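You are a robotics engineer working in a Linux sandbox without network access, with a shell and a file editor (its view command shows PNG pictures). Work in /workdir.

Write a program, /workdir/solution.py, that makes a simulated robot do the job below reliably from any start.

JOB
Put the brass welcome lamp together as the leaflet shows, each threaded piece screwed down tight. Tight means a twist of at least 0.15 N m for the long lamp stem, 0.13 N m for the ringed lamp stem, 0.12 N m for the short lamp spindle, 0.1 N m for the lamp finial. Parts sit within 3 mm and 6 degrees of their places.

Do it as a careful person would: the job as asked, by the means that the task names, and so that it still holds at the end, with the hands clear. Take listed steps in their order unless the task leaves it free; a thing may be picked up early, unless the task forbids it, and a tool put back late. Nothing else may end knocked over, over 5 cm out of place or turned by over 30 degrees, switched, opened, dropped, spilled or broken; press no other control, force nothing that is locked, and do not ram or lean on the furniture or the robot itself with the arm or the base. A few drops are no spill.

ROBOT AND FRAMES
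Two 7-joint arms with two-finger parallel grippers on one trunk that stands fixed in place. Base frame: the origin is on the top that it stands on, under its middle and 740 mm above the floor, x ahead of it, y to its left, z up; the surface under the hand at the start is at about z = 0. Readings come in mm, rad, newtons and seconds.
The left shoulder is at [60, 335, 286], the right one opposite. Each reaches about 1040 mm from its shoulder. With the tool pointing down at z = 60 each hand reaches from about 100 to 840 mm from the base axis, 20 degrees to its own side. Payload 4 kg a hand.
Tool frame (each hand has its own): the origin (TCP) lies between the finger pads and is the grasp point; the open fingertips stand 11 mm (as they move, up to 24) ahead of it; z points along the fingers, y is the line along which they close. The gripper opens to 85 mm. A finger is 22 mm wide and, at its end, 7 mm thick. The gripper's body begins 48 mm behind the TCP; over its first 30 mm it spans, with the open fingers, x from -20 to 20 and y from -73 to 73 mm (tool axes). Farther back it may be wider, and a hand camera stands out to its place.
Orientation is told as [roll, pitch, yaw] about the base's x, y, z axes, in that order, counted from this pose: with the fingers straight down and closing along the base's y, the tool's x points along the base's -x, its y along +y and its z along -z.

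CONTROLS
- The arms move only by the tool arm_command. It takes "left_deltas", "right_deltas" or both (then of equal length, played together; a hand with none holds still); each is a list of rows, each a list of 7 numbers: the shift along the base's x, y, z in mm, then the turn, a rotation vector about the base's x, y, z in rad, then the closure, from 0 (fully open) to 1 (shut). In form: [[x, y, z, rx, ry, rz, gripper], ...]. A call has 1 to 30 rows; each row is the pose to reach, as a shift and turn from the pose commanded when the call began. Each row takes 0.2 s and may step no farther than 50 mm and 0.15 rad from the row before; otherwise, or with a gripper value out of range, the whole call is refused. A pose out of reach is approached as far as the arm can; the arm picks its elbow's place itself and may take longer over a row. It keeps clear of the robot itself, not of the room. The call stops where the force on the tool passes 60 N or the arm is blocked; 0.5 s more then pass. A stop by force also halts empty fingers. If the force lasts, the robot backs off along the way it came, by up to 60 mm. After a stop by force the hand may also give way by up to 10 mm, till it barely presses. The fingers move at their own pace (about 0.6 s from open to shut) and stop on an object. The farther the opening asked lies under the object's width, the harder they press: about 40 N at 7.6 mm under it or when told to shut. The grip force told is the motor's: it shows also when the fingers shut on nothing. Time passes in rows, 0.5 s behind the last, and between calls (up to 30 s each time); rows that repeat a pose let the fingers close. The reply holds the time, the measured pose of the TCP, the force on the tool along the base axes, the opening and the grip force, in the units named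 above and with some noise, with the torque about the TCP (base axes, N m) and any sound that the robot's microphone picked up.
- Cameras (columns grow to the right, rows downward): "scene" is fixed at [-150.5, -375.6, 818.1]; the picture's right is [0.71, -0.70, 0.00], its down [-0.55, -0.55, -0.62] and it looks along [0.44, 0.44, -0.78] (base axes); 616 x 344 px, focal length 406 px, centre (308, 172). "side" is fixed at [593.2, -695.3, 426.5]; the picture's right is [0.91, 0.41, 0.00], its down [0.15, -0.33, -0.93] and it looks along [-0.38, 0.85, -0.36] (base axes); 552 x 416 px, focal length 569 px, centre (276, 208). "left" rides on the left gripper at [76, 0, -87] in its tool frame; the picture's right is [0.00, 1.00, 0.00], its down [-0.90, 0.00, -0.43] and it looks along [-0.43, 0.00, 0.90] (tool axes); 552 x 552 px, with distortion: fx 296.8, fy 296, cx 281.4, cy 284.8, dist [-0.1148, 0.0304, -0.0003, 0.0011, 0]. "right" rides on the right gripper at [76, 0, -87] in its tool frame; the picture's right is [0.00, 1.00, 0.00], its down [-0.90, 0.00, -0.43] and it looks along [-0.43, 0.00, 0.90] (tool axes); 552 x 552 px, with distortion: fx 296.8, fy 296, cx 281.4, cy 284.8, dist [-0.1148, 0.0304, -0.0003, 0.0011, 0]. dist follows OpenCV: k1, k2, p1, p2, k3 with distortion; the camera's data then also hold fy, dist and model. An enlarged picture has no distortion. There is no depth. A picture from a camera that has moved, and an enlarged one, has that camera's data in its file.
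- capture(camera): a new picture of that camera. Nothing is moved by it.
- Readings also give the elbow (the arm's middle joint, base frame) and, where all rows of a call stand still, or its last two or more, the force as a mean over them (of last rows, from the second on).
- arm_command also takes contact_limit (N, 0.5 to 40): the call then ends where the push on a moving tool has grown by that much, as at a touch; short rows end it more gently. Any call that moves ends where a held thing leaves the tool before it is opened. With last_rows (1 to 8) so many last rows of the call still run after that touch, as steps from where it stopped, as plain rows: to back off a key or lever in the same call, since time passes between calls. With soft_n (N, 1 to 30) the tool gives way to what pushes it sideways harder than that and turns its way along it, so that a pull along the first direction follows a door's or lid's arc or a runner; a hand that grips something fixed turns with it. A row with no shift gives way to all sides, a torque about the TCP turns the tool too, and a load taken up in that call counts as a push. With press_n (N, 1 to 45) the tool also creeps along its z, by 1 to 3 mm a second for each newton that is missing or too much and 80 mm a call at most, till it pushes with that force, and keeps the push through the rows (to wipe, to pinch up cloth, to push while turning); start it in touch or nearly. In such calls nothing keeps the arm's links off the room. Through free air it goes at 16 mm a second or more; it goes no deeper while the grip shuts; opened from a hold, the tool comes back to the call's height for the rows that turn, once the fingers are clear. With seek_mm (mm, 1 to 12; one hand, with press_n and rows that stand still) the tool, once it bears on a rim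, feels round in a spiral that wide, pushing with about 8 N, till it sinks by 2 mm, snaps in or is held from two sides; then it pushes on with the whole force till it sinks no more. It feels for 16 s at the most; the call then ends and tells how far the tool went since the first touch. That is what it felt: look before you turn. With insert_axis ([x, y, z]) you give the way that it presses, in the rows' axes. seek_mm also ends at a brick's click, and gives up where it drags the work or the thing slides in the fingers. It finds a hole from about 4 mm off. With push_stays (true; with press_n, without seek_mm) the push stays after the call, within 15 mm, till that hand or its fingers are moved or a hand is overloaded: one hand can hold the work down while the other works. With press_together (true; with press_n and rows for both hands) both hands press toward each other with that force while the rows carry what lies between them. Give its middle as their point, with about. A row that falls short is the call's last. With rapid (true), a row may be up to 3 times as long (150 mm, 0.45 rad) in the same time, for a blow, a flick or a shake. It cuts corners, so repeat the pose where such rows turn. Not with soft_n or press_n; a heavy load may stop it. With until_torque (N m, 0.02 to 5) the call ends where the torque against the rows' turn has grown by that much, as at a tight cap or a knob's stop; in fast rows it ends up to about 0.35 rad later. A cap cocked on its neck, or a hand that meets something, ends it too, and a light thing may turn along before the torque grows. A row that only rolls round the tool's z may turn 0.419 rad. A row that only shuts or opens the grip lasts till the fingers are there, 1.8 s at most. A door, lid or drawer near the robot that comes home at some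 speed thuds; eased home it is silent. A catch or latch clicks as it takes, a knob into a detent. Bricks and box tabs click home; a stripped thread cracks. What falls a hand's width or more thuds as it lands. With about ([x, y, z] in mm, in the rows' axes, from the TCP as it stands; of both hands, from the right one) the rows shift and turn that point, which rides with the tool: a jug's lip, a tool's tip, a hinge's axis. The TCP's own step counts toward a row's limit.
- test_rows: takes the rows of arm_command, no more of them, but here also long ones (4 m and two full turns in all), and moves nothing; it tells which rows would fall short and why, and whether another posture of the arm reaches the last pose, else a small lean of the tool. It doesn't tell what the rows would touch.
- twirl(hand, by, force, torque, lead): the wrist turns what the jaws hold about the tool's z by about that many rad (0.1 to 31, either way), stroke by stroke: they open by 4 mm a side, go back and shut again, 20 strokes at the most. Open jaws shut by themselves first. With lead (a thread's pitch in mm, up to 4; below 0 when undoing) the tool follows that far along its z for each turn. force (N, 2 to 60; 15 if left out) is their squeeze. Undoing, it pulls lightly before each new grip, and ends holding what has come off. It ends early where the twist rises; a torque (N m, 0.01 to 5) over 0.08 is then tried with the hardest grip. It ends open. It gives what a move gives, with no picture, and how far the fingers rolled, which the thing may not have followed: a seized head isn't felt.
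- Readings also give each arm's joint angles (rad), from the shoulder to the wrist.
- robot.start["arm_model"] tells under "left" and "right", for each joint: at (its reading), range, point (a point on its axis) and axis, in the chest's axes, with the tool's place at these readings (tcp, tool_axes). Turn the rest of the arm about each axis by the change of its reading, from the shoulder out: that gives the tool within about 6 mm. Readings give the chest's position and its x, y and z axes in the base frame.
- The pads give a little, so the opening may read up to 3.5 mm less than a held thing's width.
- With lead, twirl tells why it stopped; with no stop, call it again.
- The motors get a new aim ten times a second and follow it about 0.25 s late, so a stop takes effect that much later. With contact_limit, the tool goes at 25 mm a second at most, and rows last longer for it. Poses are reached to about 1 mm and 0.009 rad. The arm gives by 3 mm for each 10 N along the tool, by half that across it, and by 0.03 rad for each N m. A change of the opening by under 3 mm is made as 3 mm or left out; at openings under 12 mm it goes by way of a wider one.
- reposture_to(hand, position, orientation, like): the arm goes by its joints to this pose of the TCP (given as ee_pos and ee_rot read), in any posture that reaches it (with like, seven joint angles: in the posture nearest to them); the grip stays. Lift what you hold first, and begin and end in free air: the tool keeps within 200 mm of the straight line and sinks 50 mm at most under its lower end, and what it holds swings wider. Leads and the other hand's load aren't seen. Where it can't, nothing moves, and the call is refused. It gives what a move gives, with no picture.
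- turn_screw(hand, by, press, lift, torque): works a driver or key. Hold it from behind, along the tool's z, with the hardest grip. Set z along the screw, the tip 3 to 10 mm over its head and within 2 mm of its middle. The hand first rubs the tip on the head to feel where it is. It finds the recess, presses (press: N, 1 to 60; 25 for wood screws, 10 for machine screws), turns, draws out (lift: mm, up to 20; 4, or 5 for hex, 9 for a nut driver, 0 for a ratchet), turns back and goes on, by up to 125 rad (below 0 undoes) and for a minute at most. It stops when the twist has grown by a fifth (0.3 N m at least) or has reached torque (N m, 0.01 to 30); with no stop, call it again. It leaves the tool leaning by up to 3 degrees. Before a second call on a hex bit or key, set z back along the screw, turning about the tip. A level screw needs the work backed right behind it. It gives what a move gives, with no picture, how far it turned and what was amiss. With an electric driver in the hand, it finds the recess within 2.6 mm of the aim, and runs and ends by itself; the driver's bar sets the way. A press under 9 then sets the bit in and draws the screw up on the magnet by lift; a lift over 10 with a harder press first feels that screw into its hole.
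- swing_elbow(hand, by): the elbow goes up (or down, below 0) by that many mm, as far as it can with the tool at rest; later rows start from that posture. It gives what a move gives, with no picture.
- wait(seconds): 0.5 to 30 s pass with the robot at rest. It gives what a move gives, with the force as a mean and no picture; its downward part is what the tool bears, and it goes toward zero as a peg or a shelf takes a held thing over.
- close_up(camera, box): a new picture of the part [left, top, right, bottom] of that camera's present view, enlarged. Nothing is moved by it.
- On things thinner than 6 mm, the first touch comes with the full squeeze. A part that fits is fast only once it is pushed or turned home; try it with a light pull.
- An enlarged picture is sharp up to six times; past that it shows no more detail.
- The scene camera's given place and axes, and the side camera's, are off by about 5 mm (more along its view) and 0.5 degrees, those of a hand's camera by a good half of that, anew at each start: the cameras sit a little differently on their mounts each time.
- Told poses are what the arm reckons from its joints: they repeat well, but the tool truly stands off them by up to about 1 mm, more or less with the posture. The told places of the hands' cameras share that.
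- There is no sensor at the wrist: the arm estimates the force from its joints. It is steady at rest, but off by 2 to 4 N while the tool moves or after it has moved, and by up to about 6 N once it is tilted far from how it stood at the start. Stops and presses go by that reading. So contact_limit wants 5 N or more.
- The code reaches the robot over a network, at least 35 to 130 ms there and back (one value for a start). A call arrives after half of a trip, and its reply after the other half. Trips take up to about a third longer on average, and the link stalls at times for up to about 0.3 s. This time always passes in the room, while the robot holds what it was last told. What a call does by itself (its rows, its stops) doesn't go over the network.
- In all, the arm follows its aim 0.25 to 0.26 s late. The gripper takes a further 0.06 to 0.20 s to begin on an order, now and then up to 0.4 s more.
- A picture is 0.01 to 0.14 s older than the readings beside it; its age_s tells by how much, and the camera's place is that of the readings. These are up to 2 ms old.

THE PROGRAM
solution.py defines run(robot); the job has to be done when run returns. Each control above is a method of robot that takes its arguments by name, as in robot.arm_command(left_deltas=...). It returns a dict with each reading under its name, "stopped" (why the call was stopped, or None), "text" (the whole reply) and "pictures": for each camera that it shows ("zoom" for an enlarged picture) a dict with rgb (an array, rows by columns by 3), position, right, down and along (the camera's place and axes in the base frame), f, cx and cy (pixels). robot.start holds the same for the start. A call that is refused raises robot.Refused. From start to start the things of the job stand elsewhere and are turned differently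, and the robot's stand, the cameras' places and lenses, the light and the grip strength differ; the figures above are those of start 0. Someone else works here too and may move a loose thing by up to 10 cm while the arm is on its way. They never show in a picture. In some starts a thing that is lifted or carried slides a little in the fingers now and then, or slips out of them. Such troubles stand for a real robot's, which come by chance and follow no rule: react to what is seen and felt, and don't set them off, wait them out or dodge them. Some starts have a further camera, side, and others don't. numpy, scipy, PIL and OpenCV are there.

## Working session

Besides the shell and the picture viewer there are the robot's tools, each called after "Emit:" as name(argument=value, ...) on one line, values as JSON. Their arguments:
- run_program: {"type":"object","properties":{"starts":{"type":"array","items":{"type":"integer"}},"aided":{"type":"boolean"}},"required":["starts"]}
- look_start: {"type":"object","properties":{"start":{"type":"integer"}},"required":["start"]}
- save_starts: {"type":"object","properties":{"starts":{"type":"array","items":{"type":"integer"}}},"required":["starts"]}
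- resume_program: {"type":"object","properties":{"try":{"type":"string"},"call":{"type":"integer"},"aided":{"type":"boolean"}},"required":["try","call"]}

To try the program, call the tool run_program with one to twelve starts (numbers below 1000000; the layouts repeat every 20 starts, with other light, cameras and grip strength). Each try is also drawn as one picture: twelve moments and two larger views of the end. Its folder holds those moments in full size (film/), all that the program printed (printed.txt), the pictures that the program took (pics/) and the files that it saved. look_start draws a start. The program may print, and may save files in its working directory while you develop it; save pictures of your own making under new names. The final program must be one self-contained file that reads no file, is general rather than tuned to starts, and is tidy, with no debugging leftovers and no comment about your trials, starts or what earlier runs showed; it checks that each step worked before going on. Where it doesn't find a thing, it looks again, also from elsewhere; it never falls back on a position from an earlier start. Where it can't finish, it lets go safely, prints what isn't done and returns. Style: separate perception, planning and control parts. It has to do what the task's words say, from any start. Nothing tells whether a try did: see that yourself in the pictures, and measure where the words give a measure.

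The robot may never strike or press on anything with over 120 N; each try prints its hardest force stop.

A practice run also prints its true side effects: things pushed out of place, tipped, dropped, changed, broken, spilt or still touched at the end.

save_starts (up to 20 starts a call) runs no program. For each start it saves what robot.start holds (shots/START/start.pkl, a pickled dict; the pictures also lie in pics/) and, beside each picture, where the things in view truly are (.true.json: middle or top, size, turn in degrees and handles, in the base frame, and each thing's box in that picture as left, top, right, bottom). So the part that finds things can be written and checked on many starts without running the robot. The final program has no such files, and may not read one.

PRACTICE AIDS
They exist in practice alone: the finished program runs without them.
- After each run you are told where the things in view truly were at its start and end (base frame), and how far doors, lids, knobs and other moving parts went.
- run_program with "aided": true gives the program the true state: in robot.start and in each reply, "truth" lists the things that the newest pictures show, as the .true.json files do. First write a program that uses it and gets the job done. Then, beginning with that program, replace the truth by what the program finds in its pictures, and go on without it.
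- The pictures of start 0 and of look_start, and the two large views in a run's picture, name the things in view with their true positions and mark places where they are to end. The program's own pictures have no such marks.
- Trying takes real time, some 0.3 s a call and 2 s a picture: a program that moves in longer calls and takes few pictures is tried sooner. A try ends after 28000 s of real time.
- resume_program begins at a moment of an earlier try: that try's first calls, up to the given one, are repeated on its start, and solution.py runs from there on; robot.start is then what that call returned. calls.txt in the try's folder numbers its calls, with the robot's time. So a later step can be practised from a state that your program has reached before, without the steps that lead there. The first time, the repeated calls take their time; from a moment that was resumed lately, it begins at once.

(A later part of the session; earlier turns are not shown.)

Emit:
run_program(starts=[0,2,5,6,8,10,11,12,14,15,17,18], aided=true)

```text
start 0: the program ran to its end; ended at 1062 s after 400 calls; force stops 0; side effects: none; picture: runs/014_start0/film.png
truly, at the start (base frame, mm): lamp foot middle [289.0, 28.0, 30.0], turned 164.0 degrees; lamp drip dish middle [445.0, 75.0, 8.0], turned 93.0 degrees; wide lamp collar middle [332.0, -117.0, 6.0], turned -136.0 degrees; lamp oil bowl middle [170.0, -216.0, 12.0], turned 108.0 degrees; small lamp collar middle [160.0, -34.0, 6.0], turned -141.0 degrees; long lamp stem middle [484.0, -119.0, 40.0], turned 27.0 degrees; ringed lamp stem middle [406.0, 307.0, 40.0], turned 130.0 degrees; short lamp spindle middle [236.0, 265.0, 25.0], turned 50.0 degrees; lamp finial middle [181.0, 132.0, 24.0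], turned 91.0 degrees; lamp leaflet middle [647.0, 52.0, 133.0], turned -92.0 degrees; bell push module middle [360.0, -390.0, 17.0], turned -90.0 degrees
truly, at the end (base frame, mm): lamp foot middle [288.0, 28.0, 30.0], turned 162.0 degrees; lamp drip dish middle [288.0, 28.0, 43.0], turned 71.0 degrees; wide lamp collar middle [289.0, 28.0, 116.0], turned -130.0 degrees; lamp oil bowl middle [291.0, 32.0, 181.0], turned 134.0 degrees; small lamp collar middle [288.0, 28.0, 227.0], turned -164.0 degrees; long lamp stem middle [288.0, 28.0, 91.0], turned 115.0 degrees; ringed lamp stem middle [288.0, 28.0, 162.0], turned 59.0 degrees; short lamp spindle middle [288.0, 28.0, 217.0], turned 1.0 degrees; lamp finial middle [288.0, 28.0, 256.0], turned 21.0 degrees; switch module middle [270.0, -390.0, 17.0], turned -90.0 degrees; switch module middle [270.0, -460.0, 17.0], turned -90.0 degrees; bell push module middle [360.0, -390.0, 17.0], turned -90.0 degrees; pilot light module middle [360.0, -460.0, 16.0], turned -90.0 degrees; switch module middle [270.0, -530.0, 17.0], turned -90.0 degrees; fuse holder module middle [360.0, -530.0, 18.0], turned -90.0 degrees; cover frame middle [455.0, -460.0, 4.0], turned -90.0 degrees
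 [0.02, 0.0, 27.0] w 23.6 F 39.2
[838 v79] spot lamp foot [287.03, 28.27] [-2.0, 0.3] z -0.22 sup 1.00/1.00
DEV hold [-0.115  0.044 -1.168  0.    -0.005  0.001] 0.92 [-1.376 -0.004  0.266 -0.001  0.011  0.002] 0.97
DEV depth lamp finial [1.55 0.08 5.67] [1.6, -1.3, 2.2]
DEV twirl 6.999 None [ 1.4 -0.2 30.6] [ 0.005 -0.008  0.   ] 2.43 0.646
DEV twirl 6.999 None [ 0.8 -0.3 30.3] [ 0.011 -0.001  0.   ] 1.71 0.738
DEV twirl 6.999 None [ 1.1 -0.2 29.2] [ 0.004  0.003 -0.   ] -0.02 0.885
DEV twirl 6.999 None [ 0.8 -0.2 28.2] [-0.003  0.002  0.   ] -0.02 0.885
DEV twirl 6.999 None [ 0.9 -0.1 28.4] [-0.001  0.007  0.   ] -0.01 0.881
DEV twirl 3.002 the twist at the wrist rose to the torque asked for [ 0.9 -0.3 27.4] [-0.     0.006  0.   ] 1.62 0.382
DEV twirl 0.017 the twist at the wrist rose to the torque asked for [ 1.   0.2 27.8] [-0.002 -0.004  0.   ] 3.82 -0.058
DEV seat [ 0.608 -0.185 -0.104  0.003  0.015  0.002  0.02 ] 1.0 1.0 71
[1057 v81] add lamp finial DONE
--------------------------------------------------------------------------------------------------------------------------------------------------------------------------------------------------------------------------------------------------------------------------------------------------------------------------------------------------------------------------------------------------------------------------------------------------------------------------------------------------------------------------------------------------------------------------------------------------------------------------------------------------------------------------------------------------------------------------------------------------------------------------------------------------------------------------------------------------------------------------------------------------------------------------------------------------------------------------------------------------------------------------------------------------------------------------------------------------------------------------------------------------------------------------------------------------------------------------------------------------------------------------------------------------------------------------------------------------------------------------------------------------------------------------------------------------------------------------------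----------------------------------------------------------------------------
END 1062.3 lamp finial

start 2: the program ran to its end; ended at 1116 s after 437 calls; force stops 0; side effects: none; picture: runs/014_start2/film.png
truly, at the start (base frame, mm): lamp foot middle [295.0, -69.0, 30.0], turned -91.0 degrees; lamp drip dish middle [340.0, 97.0, 8.0], turned -148.0 degrees; wide lamp collar middle [131.0, -87.0, 6.0], turned -50.0 degrees; lamp oil bowl middle [237.0, -261.0, 12.0], turned -127.0 degrees; small lamp collar middle [307.0, 350.0, 6.0], turned -134.0 degrees; long lamp stem middle [85.0, 41.0, 40.0], turned 144.0 degrees; ringed lamp stem middle [257.0, 231.0, 40.0], turned -92.0 degrees; short lamp spindle middle [226.0, 181.0, 25.0], turned 154.0 degrees; lamp finial middle [391.0, -102.0, 24.0], turned 50.0 degrees; lamp leaflet middle [552.0, 50.0, 133.0], turned -87.0 degrees; bell push module middle [260.0, -390.0, 17.0], turned -90.0 degrees; cover frame middle [355.0, -460.0, 4.0], turned -90.0 degrees
truly, at the end (base frame, mm): lamp foot middle [295.0, -69.0, 30.0], turned -91.0 degrees; lamp drip dish middle [295.0, -70.0, 43.0], turned -168.0 degrees; wide lamp collar middle [295.0, -70.0, 116.0], turned -30.0 degrees; lamp oil bowl middle [291.0, -68.0, 181.0], turned -114.0 degrees; small lamp collar middle [296.0, -70.0, 227.0], turned 163.0 degrees; long lamp stem middle [295.0, -69.0, 91.0], turned 81.0 degrees; ringed lamp stem middle [295.0, -69.0, 162.0], turned -139.0 degrees; short lamp spindle middle [295.0, -69.0, 217.0], turned 101.0 degrees; lamp finial middle [295.0, -69.0, 256.0], turned 13.0 degrees; bell push module middle [260.0, -390.0, 17.0], turned -90.0 degrees; pilot light module middle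 [260.0, -460.0, 16.0], turned -90.0 degrees; switch module middle [170.0, -390.0, 17.0], turned -90.0 degrees; switch module middle [170.0, -460.0, 17.0], turned -90.0 degrees; cover frame middle [355.0, -460.0, 4.0], turned -90.0 degrees; fuse holder module middle [260.0, -530.0, 18.0], turned -90.0 degrees; switch module middle [170.0, -530.0, 17.0], turned -90.0 degrees
35, 0.0, 27.1] w 22.7 F 37.8
[897 v83] spot lamp foot [296.17, -70.25] [1.2, -1.2] z -0.42 sup 1.00/1.00
DEV hold [-0.036  0.277  0.398  0.    -0.001  0.01 ] 0.96 [-0.468  0.275  0.828  0.     0.006  0.009] 0.91
DEV depth lamp finial [-0.62  0.16  4.21] [-1.2, -0.2, 0.3]
DEV twirl 6.999 None [-0.5  0.7 31.2] [-0.003 -0.018  0.   ] 2.43 -0.522
DEV twirl 6.999 None [-0.6  0.4 30.7] [ 0.002  0.007 -0.   ] 1.71 -0.695
DEV twirl 6.999 None [-0.4  0.4 30. ] [-0.004 -0.002  0.   ] -0.02 -1.117
DEV twirl 6.999 None [-0.3  0.2 29.5] [-0.003 -0.004  0.   ] -0.03 -1.117
DEV twirl 6.999 None [-0.3  0.2 28.3] [-0.001 -0.005  0.   ] -0.02 -1.114
DEV twirl 2.897 the twist at the wrist rose to the torque asked for [-0.6  0.3 28.3] [ 0.    -0.004  0.   ] 1.55 -0.709
DEV twirl 0.035 the twist at the wrist rose to the torque asked for [-0.1  0.1 28.3] [ 0. -0.  0.] 3.64 -0.223
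DEV seat [ 0.747  0.573 -0.141 -0.001  0.161  0.002 -0.003] 0.85 0.85 63
[1111 v85] add lamp finial DONE
------------------------------------------------------------------------------------------------------------------------------------------------------------------------------------------------------------------------------------------------------------------------------------------------------------------------------------------------------------------------------------------------------------------------------------------------------------------------------------------------------------------------------------------------------------------------------------------------------------------------------------------------------------------------------------------------------------------------------------------------------------------------------------------------------------------------------------------------------------------------------------------------------------------------------------------------------------------------------------------------------------------------------------------------------------------------------------------------------------------------------------------------------------------------------------------------------------------------------------------------------------------------------------------------------------------------------------------------------------------------------------------------------------------------------------------------------------------------------------------------------------------------------------------------------------
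END 1116.3 lamp finial

start 5: the program ran to its end; ended at 1045 s after 377 calls; force stops 0; side effects: none; picture: runs/014_start5/film.png
truly, at the start (base frame, mm): lamp foot middle [331.0, 178.0, 30.0], turned 116.0 degrees; lamp drip dish middle [145.0, 78.0, 8.0], turned 104.0 degrees; wide lamp collar middle [148.0, -114.0, 6.0], turned -148.0 degrees; lamp oil bowl middle [433.0, -127.0, 12.0], turned -87.0 degrees; small lamp collar middle [460.0, 172.0, 6.0], turned 84.0 degrees; long lamp stem middle [401.0, 55.0, 40.0], turned 80.0 degrees; ringed lamp stem middle [472.0, 85.0, 40.0], turned 159.0 degrees; short lamp spindle middle [354.0, 351.0, 25.0], turned -156.0 degrees; lamp finial middle [281.0, 39.0, 24.0], turned -103.0 degrees; bell push module middle [360.0, -290.0, 17.0], turned -90.0 degrees; switch module middle [270.0, -290.0, 17.0], turned -90.0 degrees; cover frame middle [455.0, -360.0, 4.0], turned -90.0 degrees; pilot light module middle [360.0, -360.0, 16.0], turned -90.0 degrees; lamp leaflet middle [657.0, 177.0, 133.0], turned -87.0 degrees; switch module middle [270.0, -360.0, 17.0], turned -90.0 degrees; fuse holder module middle [360.0, -430.0, 18.0], turned -90.0 degrees
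truly, at the end (base frame, mm): lamp foot middle [331.0, 178.0, 30.0], turned 116.0 degrees; lamp drip dish middle [331.0, 178.0, 43.0], turned 88.0 degrees; wide lamp collar middle [330.0, 178.0, 116.0], turned -94.0 degrees; lamp oil bowl middle [326.0, 175.0, 181.0], turned -62.0 degrees; small lamp collar middle [331.0, 178.0, 227.0], turned 90.0 degrees; long lamp stem middle [331.0, 178.0, 91.0], turned 81.0 degrees; ringed lamp stem middle [331.0, 178.0, 162.0], turned 174.0 degrees; short lamp spindle middle [331.0, 178.0, 217.0], turned 145.0 degrees; lamp finial middle [331.0, 178.0, 256.0], turned -101.0 degrees; switch module middle [270.0, -430.0, 17.0], turned -90.0 degrees; switch module middle [270.0, -360.0, 17.0], turned -90.0 degrees; fuse holder module middle [360.0, -430.0, 18.0], turned -90.0 degrees; pilot light module middle [360.0, -360.0, 16.0], turned -90.0 degrees; switch module middle [270.0, -290.0, 17.0], turned -90.0 degrees; bell push module middle [360.0, -290.0, 17.0], turned -90.0 degrees; switchboard box middle [350.0, -595.0, 20.0], turned -90.0 degrees
5, 0.0, 26.5] w 23.2 F 37.2
[819 v81] spot lamp foot [331.75, 178.0] [0.7, 0.0] z -0.11 sup 1.00/1.00
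DEV hold [-0.04  -0.071  0.051 -0.    -0.001 -0.001] 0.95 [-0.461 -0.085  0.505 -0.001  0.005 -0.001] 0.98
DEV depth lamp finial [-0.51  0.27  5.05] [0.5, -0.1, 1.5]
DEV twirl 6.999 None [-0.3  0.4 30.3] [-0.007 -0.002  0.   ] 2.43 -0.356
DEV twirl 6.999 None [-0.4  0.5 29.6] [ 0.    -0.005  0.   ] 1.7 -0.377
DEV twirl 6.999 None [-0.2  0.1 28.5] [-0.005 -0.002  0.   ] 3.13 -0.278
DEV twirl 6.999 None [-0.3  0.4 27.7] [ 0.005 -0.009  0.   ] 2.4 -0.321
DEV twirl 6.999 None [-0.5  0.2 26.6] [-0.006 -0.003  0.   ] 1.68 -0.354
DEV twirl 2.862 the twist at the wrist rose to the torque asked for [-0.2  1.2 26. ] [ 0.002  0.005 -0.   ] 1.66 -0.363
DEV twirl 0.035 the twist at the wrist rose to the torque asked for [-0.5  0.4 25.8] [ 0.003  0.    -0.   ] 3.76 -0.232
DEV seat [ 0.111 -0.315  0.005 -0.015  0.151 -0.015 -0.002] 0.94 0.94 68
[1041 v83] add lamp finial DONE
------------------------------------------------------------------------------------------------------------------------------------------------------------------------------------------------------------------------------------------------------------------------------------------------------------------------------------------------------------------------------------------------------------------------------------------------------------------------------------------------------------------------------------------------------------------------------------------------------------------------------------------------------------------------------------------------------------------------------------------------------------------------------------------------------------------------------------------------------------------------------------------------------------------------------------------------------------------------------------------------------------------------------------------------------------------------------------------------------------------------------------------------------------------------------------------------------------------------------------------------------------------------------------------------------------------------------------------------------------------------------------------------------------------------------------------------------------------------------------------------------------------------------------------------------------
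END 1045.0 lamp finial

start 6: the program ran to its end; ended at 1034 s after 377 calls; force stops 0; side effects: none; picture: runs/014_start6/film.png
truly, at the start (base frame, mm): lamp foot middle [250.0, -18.0, 30.0], turned 84.0 degrees; lamp drip dish middle [262.0, 159.0, 8.0], turned -40.0 degrees; wide lamp collar middle [474.0, -9.0, 6.0], turned 97.0 degrees; lamp oil bowl middle [259.0, -197.0, 12.0], turned 92.0 degrees; small lamp collar middle [366.0, 42.0, 6.0], turned -5.0 degrees; long lamp stem middle [102.0, -3.0, 40.0], turned -150.0 degrees; ringed lamp stem middle [467.0, -123.0, 40.0], turned 67.0 degrees; short lamp spindle middle [420.0, 286.0, 25.0], turned 83.0 degrees; lamp finial middle [360.0, -73.0, 24.0], turned 71.0 degrees; lamp leaflet middle [650.0, -1.0, 133.0], turned -91.0 degrees; bell push module middle [360.0, -390.0, 17.0], turned -90.0 degrees; cover frame middle [455.0, -460.0, 4.0], turned -90.0 degrees; pilot light module middle [360.0, -460.0, 16.0], turned -90.0 degrees; switch module middle [270.0, -390.0, 17.0], turned -90.0 degrees; switch module middle [270.0, -460.0, 17.0], turned -90.0 degrees; fuse holder module middle [360.0, -530.0, 18.0], turned -90.0 degrees
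truly, at the end (base frame, mm): lamp foot middle [179.0, -59.0, 30.0], turned 81.0 degrees; lamp drip dish middle [179.0, -59.0, 43.0], turned -44.0 degrees; wide lamp collar middle [179.0, -58.0, 116.0], turned 111.0 degrees; lamp oil bowl middle [184.0, -59.0, 181.0], turned 89.0 degrees; small lamp collar middle [179.0, -59.0, 227.0], turned -36.0 degrees; long lamp stem middle [179.0, -59.0, 91.0], turned -101.0 degrees; ringed lamp stem middle [179.0, -59.0, 162.0], turned 57.0 degrees; short lamp spindle middle [179.0, -59.0, 217.0], turned -12.0 degrees; lamp finial middle [179.0, -59.0, 256.0], turned 11.0 degrees; switch module middle [270.0, -390.0, 17.0], turned -90.0 degrees; switch module middle [270.0, -460.0, 17.0], turned -90.0 degrees; bell push module middle [360.0, -390.0, 17.0], turned -90.0 degrees; pilot light module middle [360.0, -460.0, 16.0], turned -90.0 degrees; switch module middle [270.0, -530.0, 17.0], turned -90.0 degrees; fuse holder module middle [360.0, -530.0, 18.0], turned -90.0 degrees; cover frame middle [455.0, -460.0, 4.0], turned -90.0 degrees
, 26.9] w 23.2 F 30.0
[818 v80] spot lamp foot [178.47, -59.21] [-0.5, -0.2] z -0.31 sup 1.00/1.00
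DEV hold [-0.037  0.444 -0.082  0.    -0.001 -0.008] 0.9 [-0.464  0.451  0.366  0.001  0.005 -0.009] 0.91
DEV depth lamp finial [ 0.51 -0.4   4.58] [0.2, 0.6, 1.6]
DEV twirl 6.999 None [ 0.   0.7 30.8] [ 0.007 -0.001  0.   ] 2.42 -0.703
DEV twirl 6.999 None [ 1.  -0.1 30.9] [ 0.012  0.003 -0.   ] 1.71 -0.892
DEV twirl 6.999 None [ 0.9  0.1 29.9] [-0.003 -0.001  0.   ] -0.02 -1.323
DEV twirl 6.999 None [ 1.  -0.1 28.9] [-0.003  0.001  0.   ] -0.02 -1.321
DEV twirl 6.999 None [ 0.8 -0.1 27.5] [-0.002 -0.003  0.   ] -0.03 -1.326
DEV twirl 3.002 the twist at the wrist rose to the torque asked for [ 1.1  0.  27.3] [-0.002  0.002  0.   ] 1.36 -0.929
DEV twirl 0.017 the twist at the wrist rose to the torque asked for [ 0.6  0.1 27.4] [ 0.    -0.003  0.   ] 3.81 -0.374
DEV seat [ 0.616  0.171  0.099 -0.001 -0.376  0.008  0.009] 0.93 0.93 68
[1029 v82] add lamp finial DONE
------------------------------------------------------------------------------------------------------------------------------------------------------------------------------------------------------------------------------------------------------------------------------------------------------------------------------------------------------------------------------------------------------------------------------------------------------------------------------------------------------------------------------------------------------------------------------------------------------------------------------------------------------------------------------------------------------------------------------------------------------------------------------------------------------------------------------------------------------------------------------------------------------------------------------------------------------------------------------------------------------------------------------------------------------------------------------------------------------------------------------------------------------------------------------------------------------------------------------------------------------------------------------------------------------------------------------------------------------------------------------------------------------------------------------------------------------------------------------------------------------------------------------------------------------------
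END 1033.9 lamp finial

start 8: the program ran to its end; ended at 1027 s after 364 calls; force stops 0; side effects: none; picture: runs/014_start8/film.png
truly, at the start (base frame, mm): lamp foot middle [215.0, -82.0, 30.0], turned -92.0 degrees; lamp drip dish middle [231.0, 170.0, 8.0], turned 123.0 degrees; wide lamp collar middle [154.0, -193.0, 6.0], turned 105.0 degrees; lamp oil bowl middle [300.0, -234.0, 12.0], turned 132.0 degrees; small lamp collar middle [391.0, -61.0, 6.0], turned 104.0 degrees; long lamp stem middle [80.0, -99.0, 40.0], turned -144.0 degrees; ringed lamp stem middle [228.0, 23.0, 40.0], turned -149.0 degrees; short lamp spindle middle [277.0, 34.0, 25.0], turned 90.0 degrees; lamp finial middle [352.0, -10.0, 24.0], turned 97.0 degrees; lamp leaflet middle [536.0, -91.0, 133.0], turned -89.0 degrees; bell push module middle [260.0, -490.0, 17.0], turned -90.0 degrees; cover frame middle [355.0, -560.0, 4.0], turned -90.0 degrees; pilot light module middle [260.0, -560.0, 16.0], turned -90.0 degrees; switch module middle [170.0, -490.0, 17.0], turned -90.0 degrees
truly, at the end (base frame, mm): lamp foot middle [215.0, -82.0, 30.0], turned -93.0 degrees; lamp drip dish middle [216.0, -82.0, 43.0], turned 109.0 degrees; wide lamp collar middle [216.0, -82.0, 116.0], turned 126.0 degrees; lamp oil bowl middle [219.0, -78.0, 181.0], turned 129.0 degrees; small lamp collar middle [216.0, -81.0, 227.0], turned -133.0 degrees; long lamp stem middle [215.0, -82.0, 91.0], turned -138.0 degrees; ringed lamp stem middle [215.0, -82.0, 162.0], turned -105.0 degrees; short lamp spindle middle [215.0, -82.0, 217.0], turned -41.0 degrees; lamp finial middle [215.0, -82.0, 256.0], turned 12.0 degrees; bell push module middle [260.0, -490.0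, 17.0], turned -90.0 degrees; switch module middle [170.0, -490.0, 17.0], turned -90.0 degrees; pilot light module middle [260.0, -560.0, 16.0], turned -90.0 degrees; switch module middle [170.0, -560.0, 17.0], turned -90.0 degrees; cover frame middle [355.0, -560.0, 4.0], turned -90.0 degrees; fuse holder module middle [260.0, -630.0, 18.0], turned -90.0 degrees
 [0.25, 0.0, 27.0] w 23.5 F 35.8
[808 v75] spot lamp foot [214.9, -81.6] [-0.1, 0.4] z -0.35 sup 1.00/1.00
DEV hold [-0.001 -0.107 -0.088 -0.001  0.     0.   ] 0.95 [ 0.097 -0.11  -0.175 -0.001 -0.002 -0.001] 0.94
DEV depth lamp finial [ 0.11 -0.3   4.59] [1.6, 1.3, 1.4]
DEV twirl 6.999 None [-0.1 -0.4 30.8] [ 0.006  0.005 -0.   ] 2.43 -0.524
DEV twirl 6.999 None [-0.1  0.2 30.5] [ 0.003 -0.006  0.   ] 1.71 -0.705
DEV twirl 6.999 None [-0.4  0.1 29.6] [-0.002 -0.004  0.   ] -0.02 -1.168
DEV twirl 6.999 None [-0.5 -0.4 28.6] [-0.001 -0.003  0.   ] -0.02 -1.173
DEV twirl 6.999 None [-0.3 -0.7 28.5] [-0.002 -0.005  0.   ] -0.01 -1.176
DEV twirl 2.897 the twist at the wrist rose to the torque asked for [-0.5  0.  28.3] [-0.002 -0.006  0.   ] 1.64 -0.749
DEV twirl 0.035 the twist at the wrist rose to the torque asked for [ 0.1 -0.2 28.3] [ 0. -0.  0.] 3.74 -0.274
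DEV seat [-0.194 -0.317 -0.104 -0.002  0.094  0.001  0.002] 0.99 0.99 71
[1021 v77] add lamp finial DONE
------------------------------------------------------------------------------------------------------------------------------------------------------------------------------------------------------------------------------------------------------------------------------------------------------------------------------------------------------------------------------------------------------------------------------------------------------------------------------------------------------------------------------------------------------------------------------------------------------------------------------------------------------------------------------------------------------------------------------------------------------------------------------------------------------------------------------------------------------------------------------------------------------------------------------------------------------------------------------------------------------------------------------------------------------------------------------------------------------------------------------------------------------------------------------------------------------------------------------------------------------------------------------------------------------------------------------------------------------------------------------------------------------------------------------------------------------------------------------------------------------------------------------------------------------------
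END 1026.7 lamp finial

start 10: the program ran to its end; ended at 1027 s after 368 calls; force stops 0; side effects: none; picture: runs/014_start10/film.png
truly, at the start (base frame, mm): lamp foot middle [355.0, -147.0, 30.0], turned -14.0 degrees; lamp drip dish middle [294.0, 110.0, 8.0], turned -15.0 degrees; wide lamp collar middle [302.0, -304.0, 6.0], turned 122.0 degrees; lamp oil bowl middle [428.0, -314.0, 12.0], turned -95.0 degrees; small lamp collar middle [216.0, -133.0, 6.0], turned -175.0 degrees; long lamp stem middle [406.0, 32.0, 40.0], turned -96.0 degrees; ringed lamp stem middle [136.0, 218.0, 40.0], turned 104.0 degrees; short lamp spindle middle [522.0, 129.0, 25.0], turned -85.0 degrees; lamp finial middle [267.0, -26.0, 24.0], turned -101.0 degrees; lamp leaflet middle [660.0, -104.0, 133.0], turned -91.0 degrees; bell push module middle [360.0, -490.0, 17.0], turned -90.0 degrees; cover frame middle [455.0, -560.0, 4.0], turned -90.0 degrees; pilot light module middle [360.0, -560.0, 16.0], turned -90.0 degrees; fuse holder module middle [360.0, -630.0, 18.0], turned -90.0 degrees; switch module middle [270.0, -490.0, 17.0], turned -90.0 degrees; switch module middle [270.0, -560.0, 17.0], turned -90.0 degrees
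truly, at the end (base frame, mm): lamp foot middle [354.0, -147.0, 30.0], turned -16.0 degrees; lamp drip dish middle [354.0, -147.0, 43.0], turned -48.0 degrees; wide lamp collar middle [354.0, -148.0, 116.0], turned 137.0 degrees; lamp oil bowl middle [349.0, -149.0, 181.0], turned -65.0 degrees; small lamp collar middle [354.0, -147.0, 227.0], turned 78.0 degrees; long lamp stem middle [354.0, -147.0, 91.0], turned -131.0 degrees; ringed lamp stem middle [354.0, -147.0, 162.0], turned 119.0 degrees; short lamp spindle middle [354.0, -147.0, 217.0], turned 165.0 degrees; lamp finial middle [354.0, -147.0, 256.0], turned -172.0 degrees; switch module middle [270.0, -490.0, 17.0], turned -90.0 degrees; bell push module middle [360.0, -490.0, 17.0], turned -90.0 degrees; switch module middle [270.0, -560.0, 17.0], turned -90.0 degrees; pilot light module middle [360.0, -560.0, 16.0], turned -90.0 degrees; switch module middle [270.0, -630.0, 17.0], turned -90.0 degrees
8, 0.0, 27.5] w 23.2 F 24.9
[806 v74] spot lamp foot [354.04, -146.12] [0.0, 0.9] z -0.40 sup 1.00/1.00
DEV hold [ 0.032  0.115 -0.157 -0.001  0.002 -0.006] 0.95 [ 0.145  0.111 -0.27  -0.001  0.001 -0.003] 0.95
DEV depth lamp finial [ 0.16 -0.5   4.86] [-0.5, -0.5, 1.1]
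DEV twirl 6.999 None [-0.  -0.6 31. ] [ 0.013  0.003 -0.   ] 2.42 -0.023
DEV twirl 6.999 None [-0.  -0.2 29.8] [ 0.004  0.006 -0.   ] 1.7 -0.026
DEV twirl 6.999 None [-0.  -0.3 29.3] [-0.009 -0.005  0.   ] 3.12 -0.23
DEV twirl 6.999 None [ 0.1 -0.6 28.8] [-0.002  0.002  0.   ] 2.4 -0.168
DEV twirl 6.999 None [-0.2 -0.1 27.7] [-0.002 -0.001  0.   ] 1.68 -0.101
DEV twirl 2.862 the twist at the wrist rose to the torque asked for [ 0.3 -0.5 27. ] [-0.005  0.002  0.   ] 1.44 -0.077
DEV twirl 0.297 the twist at the wrist rose to the torque asked for [ 0.3  0.  26.7] [-0.004  0.001  0.   ] 3.49 -0.311
DEV seat [ 0.331 -0.537  0.536  0.002 -0.447  0.005 -0.005] 1.0 1.0 72
[1023 v76] add lamp finial DONE
------------------------------------------------------------------------------------------------------------------------------------------------------------------------------------------------------------------------------------------------------------------------------------------------------------------------------------------------------------------------------------------------------------------------------------------------------------------------------------------------------------------------------------------------------------------------------------------------------------------------------------------------------------------------------------------------------------------------------------------------------------------------------------------------------------------------------------------------------------------------------------------------------------------------------------------------------------------------------------------------------------------------------------------------------------------------------------------------------------------------------------------------------------------------------------------------------------------------------------------------------------------------------------------------------------------------------------------------------------------------------------------------------------------------------------------------------------------------------------------------------------------------------------------------------------
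END 1027.4 lamp finial

start 11: the program ran to its end; ended at 1053 s after 367 calls; force stops 0; side effects: none; picture: runs/014_start11/film.png
truly, at the start (base frame, mm): lamp foot middle [348.0, 44.0, 30.0], turned -80.0 degrees; lamp drip dish middle [174.0, -9.0, 8.0], turned 146.0 degrees; wide lamp collar middle [265.0, -205.0, 6.0], turned 16.0 degrees; lamp oil bowl middle [434.0, -201.0, 12.0], turned -49.0 degrees; small lamp collar middle [244.0, 189.0, 6.0], turned 160.0 degrees; long lamp stem middle [383.0, 179.0, 40.0], turned 38.0 degrees; ringed lamp stem middle [93.0, 118.0, 40.0], turned -103.0 degrees; short lamp spindle middle [361.0, 333.0, 25.0], turned 73.0 degrees; lamp finial middle [455.0, -94.0, 24.0], turned -63.0 degrees; bell push module middle [360.0, -390.0, 17.0], turned -90.0 degrees; lamp leaflet middle [655.0, 20.0, 133.0], turned -89.0 degrees; cover frame middle [455.0, -460.0, 4.0], turned -90.0 degrees; pilot light module middle [360.0, -460.0, 16.0], turned -90.0 degrees; switch module middle [270.0, -390.0, 17.0], turned -90.0 degrees; switch module middle [270.0, -460.0, 17.0], turned -90.0 degrees; fuse holder module middle [360.0, -530.0, 18.0], turned -90.0 degrees
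truly, at the end (base frame, mm): lamp foot middle [348.0, 45.0, 30.0], turned -81.0 degrees; lamp drip dish middle [348.0, 45.0, 43.0], turned 127.0 degrees; wide lamp collar middle [348.0, 45.0, 116.0], turned 40.0 degrees; lamp oil bowl middle [346.0, 40.0, 181.0], turned -17.0 degrees; small lamp collar middle [347.0, 45.0, 227.0], turned 142.0 degrees; long lamp stem middle [348.0, 45.0, 91.0], turned 14.0 degrees; ringed lamp stem middle [348.0, 45.0, 162.0], turned -158.0 degrees; short lamp spindle middle [348.0, 45.0, 217.0], turned -1.0 degrees; lamp finial middle [348.0, 45.0, 256.0], turned -77.0 degrees; switch module middle [270.0, -390.0, 17.0], turned -90.0 degrees; switch module middle [270.0, -460.0, 17.0], turned -90.0 degrees; bell push module middle [360.0, -390.0, 17.0], turned -90.0 degrees; pilot light module middle [360.0, -460.0, 16.0], turned -90.0 degrees; switch module middle [270.0, -530.0, 17.0], turned -90.0 degrees; fuse holder module middle [360.0, -530.0, 18.0], turned -90.0 degrees; cover frame middle [455.0, -460.0, 4.0], turned -90.0 degrees
6, 0.0, 27.0] w 23.5 F 24.3
[828 v76] spot lamp foot [347.43, 45.67] [-0.6, 0.7] z -0.09 sup 1.00/1.00
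DEV hold [-0.027  0.003 -0.047  0.    -0.001  0.001] 0.97 [-0.337  0.004  0.264  0.     0.004  0.   ] 0.97
DEV depth lamp finial [ 0.54 -0.21  4.85] [0.0, -2.0, 0.3]
DEV twirl 6.999 None [ 0.5 -0.4 30.8] [-0.006 -0.005  0.   ] 2.42 0.475
DEV twirl 6.999 None [ 1.  -0.7 30.6] [-0.002  0.006  0.   ] 1.71 0.522
DEV twirl 6.999 None [ 0.7  0.1 29.2] [ 0.002 -0.001  0.   ] -0.01 0.761
DEV twirl 6.999 None [ 0.6 -0.3 28.7] [ 0.003  0.004 -0.   ] -0.02 0.764
DEV twirl 6.999 None [ 0.2 -0.9 27.4] [-0.002  0.001  0.   ] -0.01 0.763
DEV twirl 2.897 the twist at the wrist rose to the torque asked for [ 1.1 -0.5 27.5] [-0.001 -0.002  0.   ] 1.65 0.283
DEV twirl 0.017 the twist at the wrist rose to the torque asked for [ 0.9 -0.2 27.3] [ 0.003 -0.002  0.   ] 3.73 -0.208
DEV seat [-0.473 -0.502 -0.233  0.001 -0.649  0.014  0.022] 0.97 0.97 68
[1047 v78] add lamp finial DONE
------------------------------------------------------------------------------------------------------------------------------------------------------------------------------------------------------------------------------------------------------------------------------------------------------------------------------------------------------------------------------------------------------------------------------------------------------------------------------------------------------------------------------------------------------------------------------------------------------------------------------------------------------------------------------------------------------------------------------------------------------------------------------------------------------------------------------------------------------------------------------------------------------------------------------------------------------------------------------------------------------------------------------------------------------------------------------------------------------------------------------------------------------------------------------------------------------------------------------------------------------------------------------------------------------------------------------------------------------------------------------------------------------------------------------------------------------------------------------------------------------------------------------------------------------------
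END 1053.3 lamp finial

start 12: the program ran to its end; ended at 713 s after 579 calls; force stops 0; side effects: none; picture: runs/014_start12/film.png
truly, at the start (base frame, mm): lamp foot middle [311.0, -159.0, 30.0], turned 20.0 degrees; lamp drip dish middle [217.0, 214.0, 8.0], turned -106.0 degrees; wide lamp collar middle [186.0, -19.0, 6.0], turned -158.0 degrees; lamp oil bowl middle [474.0, 261.0, 12.0], turned 43.0 degrees; small lamp collar middle [349.0, 127.0, 6.0], turned 3.0 degrees; long lamp stem middle [295.0, 11.0, 40.0], turned -167.0 degrees; ringed lamp stem middle [356.0, 430.0, 40.0], turned 159.0 degrees; short lamp spindle middle [369.0, 301.0, 25.0], turned -77.0 degrees; lamp finial middle [464.0, 74.0, 24.0], turned -24.0 degrees; lamp leaflet middle [669.0, 75.0, 133.0], turned -90.0 degrees; bell push module middle [360.0, -340.0, 17.0], turned -90.0 degrees; switch module middle [270.0, -340.0, 17.0], turned -90.0 degrees; pilot light module middle [360.0, -410.0, 16.0], turned -90.0 degrees; cover frame middle [455.0, -410.0, 4.0], turned -90.0 degrees
truly, at the end (base frame, mm): lamp foot middle [312.0, -159.0, 30.0], turned 21.0 degrees; lamp drip dish middle [311.0, -159.0, 43.0], turned -146.0 degrees; wide lamp collar middle [243.0, -184.0, 25.0], turned 94.0 degrees; lamp oil bowl middle [474.0, 261.0, 12.0], turned 43.0 degrees; small lamp collar middle [349.0, 127.0, 6.0], turned 3.0 degrees; long lamp stem middle [312.0, -159.0, 91.0], turned 154.0 degrees; ringed lamp stem middle [356.0, 430.0, 40.0], turned 159.0 degrees; short lamp spindle middle [369.0, 301.0, 25.0], turned -77.0 degrees; lamp finial middle [464.0, 74.0, 24.0], turned -24.0 degrees; switch module middle [270.0, -410.0, 17.0], turned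 -90.0 degrees; switch module middle [270.0, -340.0, 17.0], turned -90.0 degrees; pilot light module middle [360.0, -410.0, 16.0], turned -90.0 degrees; switch module middle [270.0, -480.0, 17.0], turned -90.0 degrees; bell push module middle [360.0, -340.0, 17.0], turned -90.0 degrees; fuse holder module middle [360.0, -480.0, 18.0], turned -90.0 degrees; cover frame middle [455.0, -410.0, 4.0], turned -90.0 degrees
the torque asked for [ 0.9 -0.2 43.6] [ 0.001  0.002 -0.   ] 1.84 0.386
DEV twirl 0.017 the twist at the wrist rose to the torque asked for [ 0.7 -0.7 44. ] [ 0. -0.  0.] 3.83 -0.194
DEV seat [ 0.437 -0.305  0.08   0.    -0.757  0.013  0.011] 0.98 0.98 61
[257 v38] add long lamp stem DONE
[261 v39] spot wide lamp collar [186.28, -18.67] [0.3, 0.3] z 0.08 sup 0.97/0.97
[267 v40] spot wide lamp collar [186.16, -18.59] [0.2, 0.4] z -0.05 sup 0.98/0.98
[270 v40] pick_up right wide lamp collar roll 3.14 tilt 0.0 held [0.01, 0.0, 22.9] w 48.4 F 24.1
   [274] arm_command: stopped in row 11 (right hand): the held thing left the tool; the commanded pose is now the measured one
wide lamp collar: the wide lamp collar has slipped out of the hand
wide lamp collar: not found: wide lamp collar
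wide lamp collar: not found: wide lamp collar
wide lamp collar: not found: wide lamp collar
wide lamp collar: not found: wide lamp collar
wide lamp collar: not found: wide lamp collar
------------------------------------------------------------------------------------------------------------------------------------------------------------------------------------------------------------------------------------------------------------------------------------------------------------------------------------------------------------------------------------------------------------------------------------------------------------------------------------------------------------------------------------------------------------------------------------------------------------------------------------------------------------------------------------------------------------------------------------------------------------------------------------------------------------------------------------------------------------------------------------------------------------------------------------------------------------------------------------------------------------------------------------------------------------------------------------------------------------------------------------------------------------------------------------------------------------------------------------------------------------------------------------------------------------------------------------------------------------------------------------------------------------------------------------------------------------------------------------------------------------------------------------------------------------
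END 712.7 long lamp stem

start 14: the program ran to its end; ended at 1025 s after 377 calls; force stops 0; side effects: none; picture: runs/014_start14/film.png
truly, at the start (base frame, mm): lamp foot middle [361.0, 109.0, 30.0], turned 56.0 degrees; lamp drip dish middle [128.0, 172.0, 8.0], turned 22.0 degrees; wide lamp collar middle [237.0, 5.0, 6.0], turned -178.0 degrees; lamp oil bowl middle [415.0, -422.0, 12.0], turned 63.0 degrees; small lamp collar middle [317.0, -26.0, 6.0], turned 46.0 degrees; long lamp stem middle [351.0, -98.0, 40.0], turned 43.0 degrees; ringed lamp stem middle [233.0, -243.0, 40.0], turned 90.0 degrees; short lamp spindle middle [248.0, -164.0, 25.0], turned -110.0 degrees; lamp finial middle [415.0, -259.0, 24.0], turned -109.0 degrees; lamp leaflet middle [594.0, -60.0, 133.0], turned -90.0 degrees; bell push module middle [310.0, -540.0, 17.0], turned -90.0 degrees; cover frame middle [405.0, -610.0, 4.0], turned -90.0 degrees; switch module middle [220.0, -540.0, 17.0], turned -90.0 degrees; pilot light module middle [310.0, -610.0, 16.0], turned -90.0 degrees
truly, at the end (base frame, mm): lamp foot middle [361.0, 110.0, 30.0], turned 56.0 degrees; lamp drip dish middle [360.0, 110.0, 43.0], turned -5.0 degrees; wide lamp collar middle [360.0, 110.0, 116.0], turned 176.0 degrees; lamp oil bowl middle [364.0, 114.0, 181.0], turned 133.0 degrees; small lamp collar middle [360.0, 110.0, 227.0], turned 68.0 degrees; long lamp stem middle [361.0, 110.0, 91.0], turned 46.0 degrees; ringed lamp stem middle [361.0, 110.0, 162.0], turned 106.0 degrees; short lamp spindle middle [361.0, 110.0, 217.0], turned -110.0 degrees; lamp finial middle [361.0, 110.0, 256.0], turned -103.0 degrees; bell push module middle [310.0, -540.0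, 17.0], turned -90.0 degrees; switch module middle [220.0, -540.0, 17.0], turned -90.0 degrees; pilot light module middle [310.0, -610.0, 16.0], turned -90.0 degrees; switch module middle [220.0, -610.0, 17.0], turned -90.0 degrees
3, 0.0, 27.1] w 23.6 F 35.6
[806 v76] spot lamp foot [360.33, 110.2] [-0.7, 0.2] z -0.51 sup 1.00/1.00
DEV hold [-0.004  0.236 -0.181  0.001  0.    -0.   ] 0.98 [-0.333  0.231  0.116  0.002  0.008 -0.004] 0.97
DEV depth lamp finial [ 0.54 -0.35  4.88] [-2.2, 1.3, 0.0]
DEV twirl 6.999 None [ 0.5 -0.4 31.4] [-0.    -0.007  0.   ] 2.42 -0.045
DEV twirl 6.999 None [ 0.5 -0.6 30.3] [ 0.007 -0.001  0.   ] 1.7 0.164
DEV twirl 6.999 None [ 0.3 -0.3 29.7] [ 0.003  0.004 -0.   ] -0.01 0.475
DEV twirl 6.999 None [ 0.6 -0.1 28.4] [ 0.002 -0.002  0.   ] -0.03 0.469
DEV twirl 6.999 None [ 0.6 -0.2 27.8] [ 0.003 -0.002  0.   ] -0.02 0.492
DEV twirl 2.932 the twist at the wrist rose to the torque asked for [ 0.2 -0.5 27.7] [-0.004  0.002  0.   ] 1.68 0.082
DEV twirl 0.017 the twist at the wrist rose to the torque asked for [ 0.2  0.2 27.2] [-0.     0.002  0.   ] 3.78 -0.405
DEV seat [-0.04  -0.664  0.292  0.014 -1.352  0.018  0.018] 0.89 0.89 65
[1019 v78] add lamp finial DONE
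------------------------------------------------------------------------------------------------------------------------------------------------------------------------------------------------------------------------------------------------------------------------------------------------------------------------------------------------------------------------------------------------------------------------------------------------------------------------------------------------------------------------------------------------------------------------------------------------------------------------------------------------------------------------------------------------------------------------------------------------------------------------------------------------------------------------------------------------------------------------------------------------------------------------------------------------------------------------------------------------------------------------------------------------------------------------------------------------------------------------------------------------------------------------------------------------------------------------------------------------------------------------------------------------------------------------------------------------------------------------------------------------------------------------------------------------------------------------------------------------------------------------------------------------------------
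END 1025.4 lamp finial

start 15: the program ran to its end; ended at 1040 s after 394 calls; force stops 0; side effects: none; picture: runs/014_start15/film.png
truly, at the start (base frame, mm): lamp foot middle [184.0, -152.0, 30.0], turned -34.0 degrees; lamp drip dish middle [249.0, 159.0, 8.0], turned 70.0 degrees; wide lamp collar middle [187.0, -304.0, 6.0], turned 106.0 degrees; lamp oil bowl middle [362.0, -334.0, 12.0], turned 85.0 degrees; small lamp collar middle [403.0, -62.0, 6.0], turned -100.0 degrees; long lamp stem middle [233.0, 4.0, 40.0], turned -67.0 degrees; ringed lamp stem middle [361.0, 166.0, 40.0], turned 50.0 degrees; short lamp spindle middle [388.0, 253.0, 25.0], turned -154.0 degrees; lamp finial middle [374.0, -182.0, 24.0], turned 21.0 degrees; lamp leaflet middle [588.0, -120.0, 133.0], turned -91.0 degrees; cover frame middle [405.0, -510.0, 4.0], turned -90.0 degrees; pilot light module middle [310.0, -510.0, 16.0], turned -90.0 degrees; bell push module middle [310.0, -440.0, 17.0], turned -90.0 degrees; fuse holder module middle [310.0, -580.0, 18.0], turned -90.0 degrees; switch module middle [220.0, -510.0, 17.0], turned -90.0 degrees; switch module middle [220.0, -440.0, 17.0], turned -90.0 degrees
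truly, at the end (base frame, mm): lamp foot middle [184.0, -152.0, 30.0], turned -39.0 degrees; lamp drip dish middle [185.0, -152.0, 43.0], turned 33.0 degrees; wide lamp collar middle [184.0, -152.0, 116.0], turned 100.0 degrees; lamp oil bowl middle [186.0, -148.0, 181.0], turned 160.0 degrees; small lamp collar middle [184.0, -152.0, 227.0], turned -127.0 degrees; long lamp stem middle [184.0, -152.0, 91.0], turned -105.0 degrees; ringed lamp stem middle [184.0, -152.0, 162.0], turned -19.0 degrees; short lamp spindle middle [184.0, -152.0, 217.0], turned 116.0 degrees; lamp finial middle [184.0, -152.0, 256.0], turned -30.0 degrees; bell push module middle [310.0, -440.0, 17.0], turned -90.0 degrees; switch module middle [220.0, -440.0, 17.0], turned -90.0 degrees; pilot light module middle [310.0, -510.0, 16.0], turned -90.0 degrees; switch module middle [220.0, -510.0, 17.0], turned -90.0 degrees; fuse holder module middle [310.0, -580.0, 18.0], turned -90.0 degrees; cover frame middle [405.0, -510.0, 4.0], turned -90.0 degrees; switch module middle [220.0, -580.0, 17.0], turned -90.0 degrees
 0.0, 26.5] w 22.8 F 29.3
[825 v77] spot lamp foot [184.15, -153.18] [-0.8, -1.2] z 0.12 sup 1.00/1.00
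DEV hold [ 0.096 -0.003  0.721  0.001  0.005 -0.009] 0.93 [ 0.215  0.032  0.208  0.003  0.018 -0.013] 0.95
DEV depth lamp finial [0.48 1.19 3.78] [1.0, 3.6, 0.8]
DEV twirl 6.999 None [ 0.7  0.4 30.7] [ 0.012 -0.     0.   ] 2.42 -0.52
DEV twirl 6.999 None [ 0.1  0.4 29.8] [-0.006 -0.003  0.   ] 1.7 -0.679
DEV twirl 6.999 None [ 0.7  0.8 29.7] [-0.005  0.001  0.   ] -0.02 -1.098
DEV twirl 6.999 None [ 0.4  1.3 29.4] [-0.002 -0.003  0.   ] -0.01 -1.093
DEV twirl 6.999 None [ 0.8  0.3 28.5] [-0.002 -0.     0.   ] -0.02 -1.093
DEV twirl 3.072 the twist at the wrist rose to the torque asked for [ 0.5  0.8 28.2] [-0.    -0.007  0.   ] 1.59 -0.698
DEV twirl 0.035 the twist at the wrist rose to the torque asked for [ 0.8  0.6 28.5] [-0.001  0.001  0.   ] 3.68 -0.213
DEV seat [ 0.678  0.361 -0.136  0.     0.421 -0.009  0.02 ] 0.93 0.93 67
[1034 v79] add lamp finial DONE
------------------------------------------------------------------------------------------------------------------------------------------------------------------------------------------------------------------------------------------------------------------------------------------------------------------------------------------------------------------------------------------------------------------------------------------------------------------------------------------------------------------------------------------------------------------------------------------------------------------------------------------------------------------------------------------------------------------------------------------------------------------------------------------------------------------------------------------------------------------------------------------------------------------------------------------------------------------------------------------------------------------------------------------------------------------------------------------------------------------------------------------------------------------------------------------------------------------------------------------------------------------------------------------------------------------------------------------------------------------------------------------------------------------------------------------------------------------------------------------------------------------------------------------------------------
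END 1040.2 lamp finial

start 17: the program ran to its end; ended at 175 s after 153 calls; force stops 0; side effects: none; picture: runs/014_start17/film.png
truly, at the start (base frame, mm): lamp foot middle [116.0, 106.0, 30.0], turned -83.0 degrees; lamp drip dish middle [393.0, 448.0, 8.0], turned -92.0 degrees; wide lamp collar middle [238.0, -148.0, 6.0], turned 53.0 degrees; lamp oil bowl middle [422.0, -163.0, 12.0], turned 114.0 degrees; small lamp collar middle [338.0, 105.0, 6.0], turned 109.0 degrees; long lamp stem middle [370.0, 233.0, 40.0], turned 38.0 degrees; ringed lamp stem middle [413.0, 49.0, 40.0], turned 71.0 degrees; short lamp spindle middle [251.0, 171.0, 25.0], turned -137.0 degrees; lamp finial middle [259.0, 113.0, 24.0], turned -102.0 degrees; lamp leaflet middle [645.0, 124.0, 133.0], turned -94.0 degrees; bell push module middle [360.0, -290.0, 17.0], turned -90.0 degrees; switch module middle [270.0, -290.0, 17.0], turned -90.0 degrees; pilot light module middle [360.0, -360.0, 16.0], turned -90.0 degrees
truly, at the end (base frame, mm): lamp foot middle [116.0, 106.0, 30.0], turned -83.0 degrees; lamp drip dish middle [393.0, 448.0, 8.0], turned -92.0 degrees; wide lamp collar middle [238.0, -148.0, 6.0], turned 53.0 degrees; lamp oil bowl middle [422.0, -163.0, 12.0], turned 114.0 degrees; small lamp collar middle [338.0, 105.0, 6.0], turned 109.0 degrees; long lamp stem middle [370.0, 233.0, 40.0], turned 38.0 degrees; ringed lamp stem middle [413.0, 49.0, 40.0], turned 71.0 degrees; short lamp spindle middle [251.0, 171.0, 25.0], turned -137.0 degrees; lamp finial middle [259.0, 113.0, 24.0], turned -102.0 degrees; switch module middle [270.0, -430.0, 17.0], turned -90.0 degrees; switch module middle [270.0, -360.0, 17.0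], turned -90.0 degrees; fuse holder module middle [360.0, -430.0, 18.0], turned -90.0 degrees; pilot light module middle [360.0, -360.0, 16.0], turned -90.0 degrees; switch module middle [270.0, -290.0, 17.0], turned -90.0 degrees; bell push module middle [360.0, -290.0, 17.0], turned -90.0 degrees; switchboard box middle [350.0, -595.0, 20.0], turned -90.0 degrees
  [133] test_rows: left hand would fall short: row 15, 16, 17, 18, 19, 20, 21 (row 15: joint 3, 7 at its end (1 is at the shoulder); short by 2.0 mm and 1.763 rad; another posture of the arm reaches the last pose)
lamp drip dish: the left camera has too few views to be calibrated
   [152] test_rows: left hand would fall short: row 15, 16, 17, 18, 19 (row 15: the arm would meet the robot's body; short by 1.0 mm and 0.716 rad; another posture of the arm reaches the last pose)
   [152] test_rows: left hand would fall short: row 15, 16, 17, 18, 19, 20, 21, 22 (row 15: joint 3, 7 at its end (1 is at the shoulder); short by 3.0 mm and 1.99 rad; another posture of the arm reaches the last pose)
   [152] test_rows: left hand would fall short: row 15, 16, 17, 18, 19, 20, 21 (row 15: joint 3, 7 at its end (1 is at the shoulder); short by 2.0 mm and 1.763 rad; another posture of the arm reaches the last pose)
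lamp drip dish: the left camera has too few views to be calibrated
------------------------------------------------------------------------------------------------------------------------------------------------------------------------------------------------------------------------------------------------------------------------------------------------------------------------------------------------------------------------------------------------------------------------------------------------------------------------------------------------------------------------------------------------------------------------------------------------------------------------------------------------------------------------------------------------------------------------------------------------------------------------------------------------------------------------------------------------------------------------------------------------------------------------------------------------------------------------------------------------------------------------------------------------------------------------------------------------------------------------------------------------------------------------------------------------------------------------------------------------------------------------------------------------------------------------------------------------------------------------------------------------------------------------------------------------------------------------------------------------------------------------------------------------------------
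END 174.7 lamp foot

start 18: the program ran to its end; ended at 1006 s after 341 calls; force stops 0; side effects: none; picture: runs/014_start18/film.png
truly, at the start (base frame, mm): lamp foot middle [158.0, -16.0, 30.0], turned -104.0 degrees; lamp drip dish middle [343.0, 182.0, 8.0], turned 77.0 degrees; wide lamp collar middle [362.0, -141.0, 6.0], turned -125.0 degrees; lamp oil bowl middle [311.0, 25.0, 12.0], turned 152.0 degrees; small lamp collar middle [146.0, 113.0, 6.0], turned 28.0 degrees; long lamp stem middle [436.0, 14.0, 40.0], turned 117.0 degrees; ringed lamp stem middle [494.0, -119.0, 40.0], turned 92.0 degrees; short lamp spindle middle [466.0, 159.0, 25.0], turned 46.0 degrees; lamp finial middle [466.0, 111.0, 24.0], turned -158.0 degrees; lamp leaflet middle [642.0, 127.0, 133.0], turned -94.0 degrees; bell push module middle [360.0, -390.0, 17.0], turned -90.0 degrees; cover frame middle [455.0, -460.0, 4.0], turned -90.0 degrees; pilot light module middle [360.0, -460.0, 16.0], turned -90.0 degrees
truly, at the end (base frame, mm): lamp foot middle [158.0, -16.0, 30.0], turned -104.0 degrees; lamp drip dish middle [158.0, -15.0, 43.0], turned 90.0 degrees; wide lamp collar middle [158.0, -15.0, 116.0], turned -84.0 degrees; lamp oil bowl middle [159.0, -10.0, 181.0], turned 166.0 degrees; small lamp collar middle [158.0, -15.0, 227.0], turned 35.0 degrees; long lamp stem middle [158.0, -16.0, 91.0], turned 129.0 degrees; ringed lamp stem middle [158.0, -16.0, 162.0], turned 146.0 degrees; short lamp spindle middle [158.0, -16.0, 217.0], turned 5.0 degrees; lamp finial middle [158.0, -16.0, 256.0], turned -171.0 degrees; switch module middle [270.0, -390.0, 17.0], turned -90.0 degrees; switch module middle [270.0, -460.0, 17.0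], turned -90.0 degrees; bell push module middle [360.0, -390.0, 17.0], turned -90.0 degrees; pilot light module middle [360.0, -460.0, 16.0], turned -90.0 degrees; switch module middle [270.0, -530.0, 17.0], turned -90.0 degrees; fuse holder module middle [360.0, -530.0, 18.0], turned -90.0 degrees; cover frame middle [455.0, -460.0, 4.0], turned -90.0 degrees
0.11, 0.0, 26.5] w 23.2 F 35.6
[777 v67] spot lamp foot [157.49, -15.07] [-0.5, 0.9] z -0.15 sup 1.00/1.00
DEV hold [-0.012  0.196 -0.106  0.001 -0.001  0.002] 0.98 [ 0.02   0.198 -0.135  0.001 -0.002  0.002] 0.98
DEV depth lamp finial [ 0.27 -0.47  4.91] [0.1, 0.1, 0.5]
DEV twirl 6.999 None [-0.1 -0.5 30. ] [-0.009 -0.002  0.   ] 2.42 -0.496
DEV twirl 6.999 None [ 0.1 -0.6 29.2] [ 0.002 -0.005  0.   ] 1.7 -0.449
DEV twirl 6.999 None [ 0.1 -0.5 28.3] [-0.003  0.005  0.   ] 3.12 -0.62
DEV twirl 6.999 None [ 0.2 -0.4 27.4] [ 0.003  0.002 -0.   ] 2.4 -0.534
DEV twirl 6.999 None [ 0.1 -0.5 26.6] [-0.006  0.003  0.   ] 1.68 -0.45
DEV twirl 2.635 the twist at the wrist rose to the torque asked for [-0.8 -0.1 26. ] [-0.    -0.005  0.   ] 1.49 -0.436
DEV twirl 0.035 the twist at the wrist rose to the torque asked for [ 0.4 -0.5 25.9] [-0.001  0.002  0.   ] 3.77 -0.705
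DEV seat [ 0.304  0.055 -0.121 -0.004 -0.212  0.008  0.   ] 1.0 1.0 71
[1000 v69] add lamp finial DONE
------------------------------------------------------------------------------------------------------------------------------------------------------------------------------------------------------------------------------------------------------------------------------------------------------------------------------------------------------------------------------------------------------------------------------------------------------------------------------------------------------------------------------------------------------------------------------------------------------------------------------------------------------------------------------------------------------------------------------------------------------------------------------------------------------------------------------------------------------------------------------------------------------------------------------------------------------------------------------------------------------------------------------------------------------------------------------------------------------------------------------------------------------------------------------------------------------------------------------------------------------------------------------------------------------------------------------------------------------------------------------------------------------------------------------------------------------------------------------------------------------------------------------------------------------------
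END 1005.9 lamp finial
```

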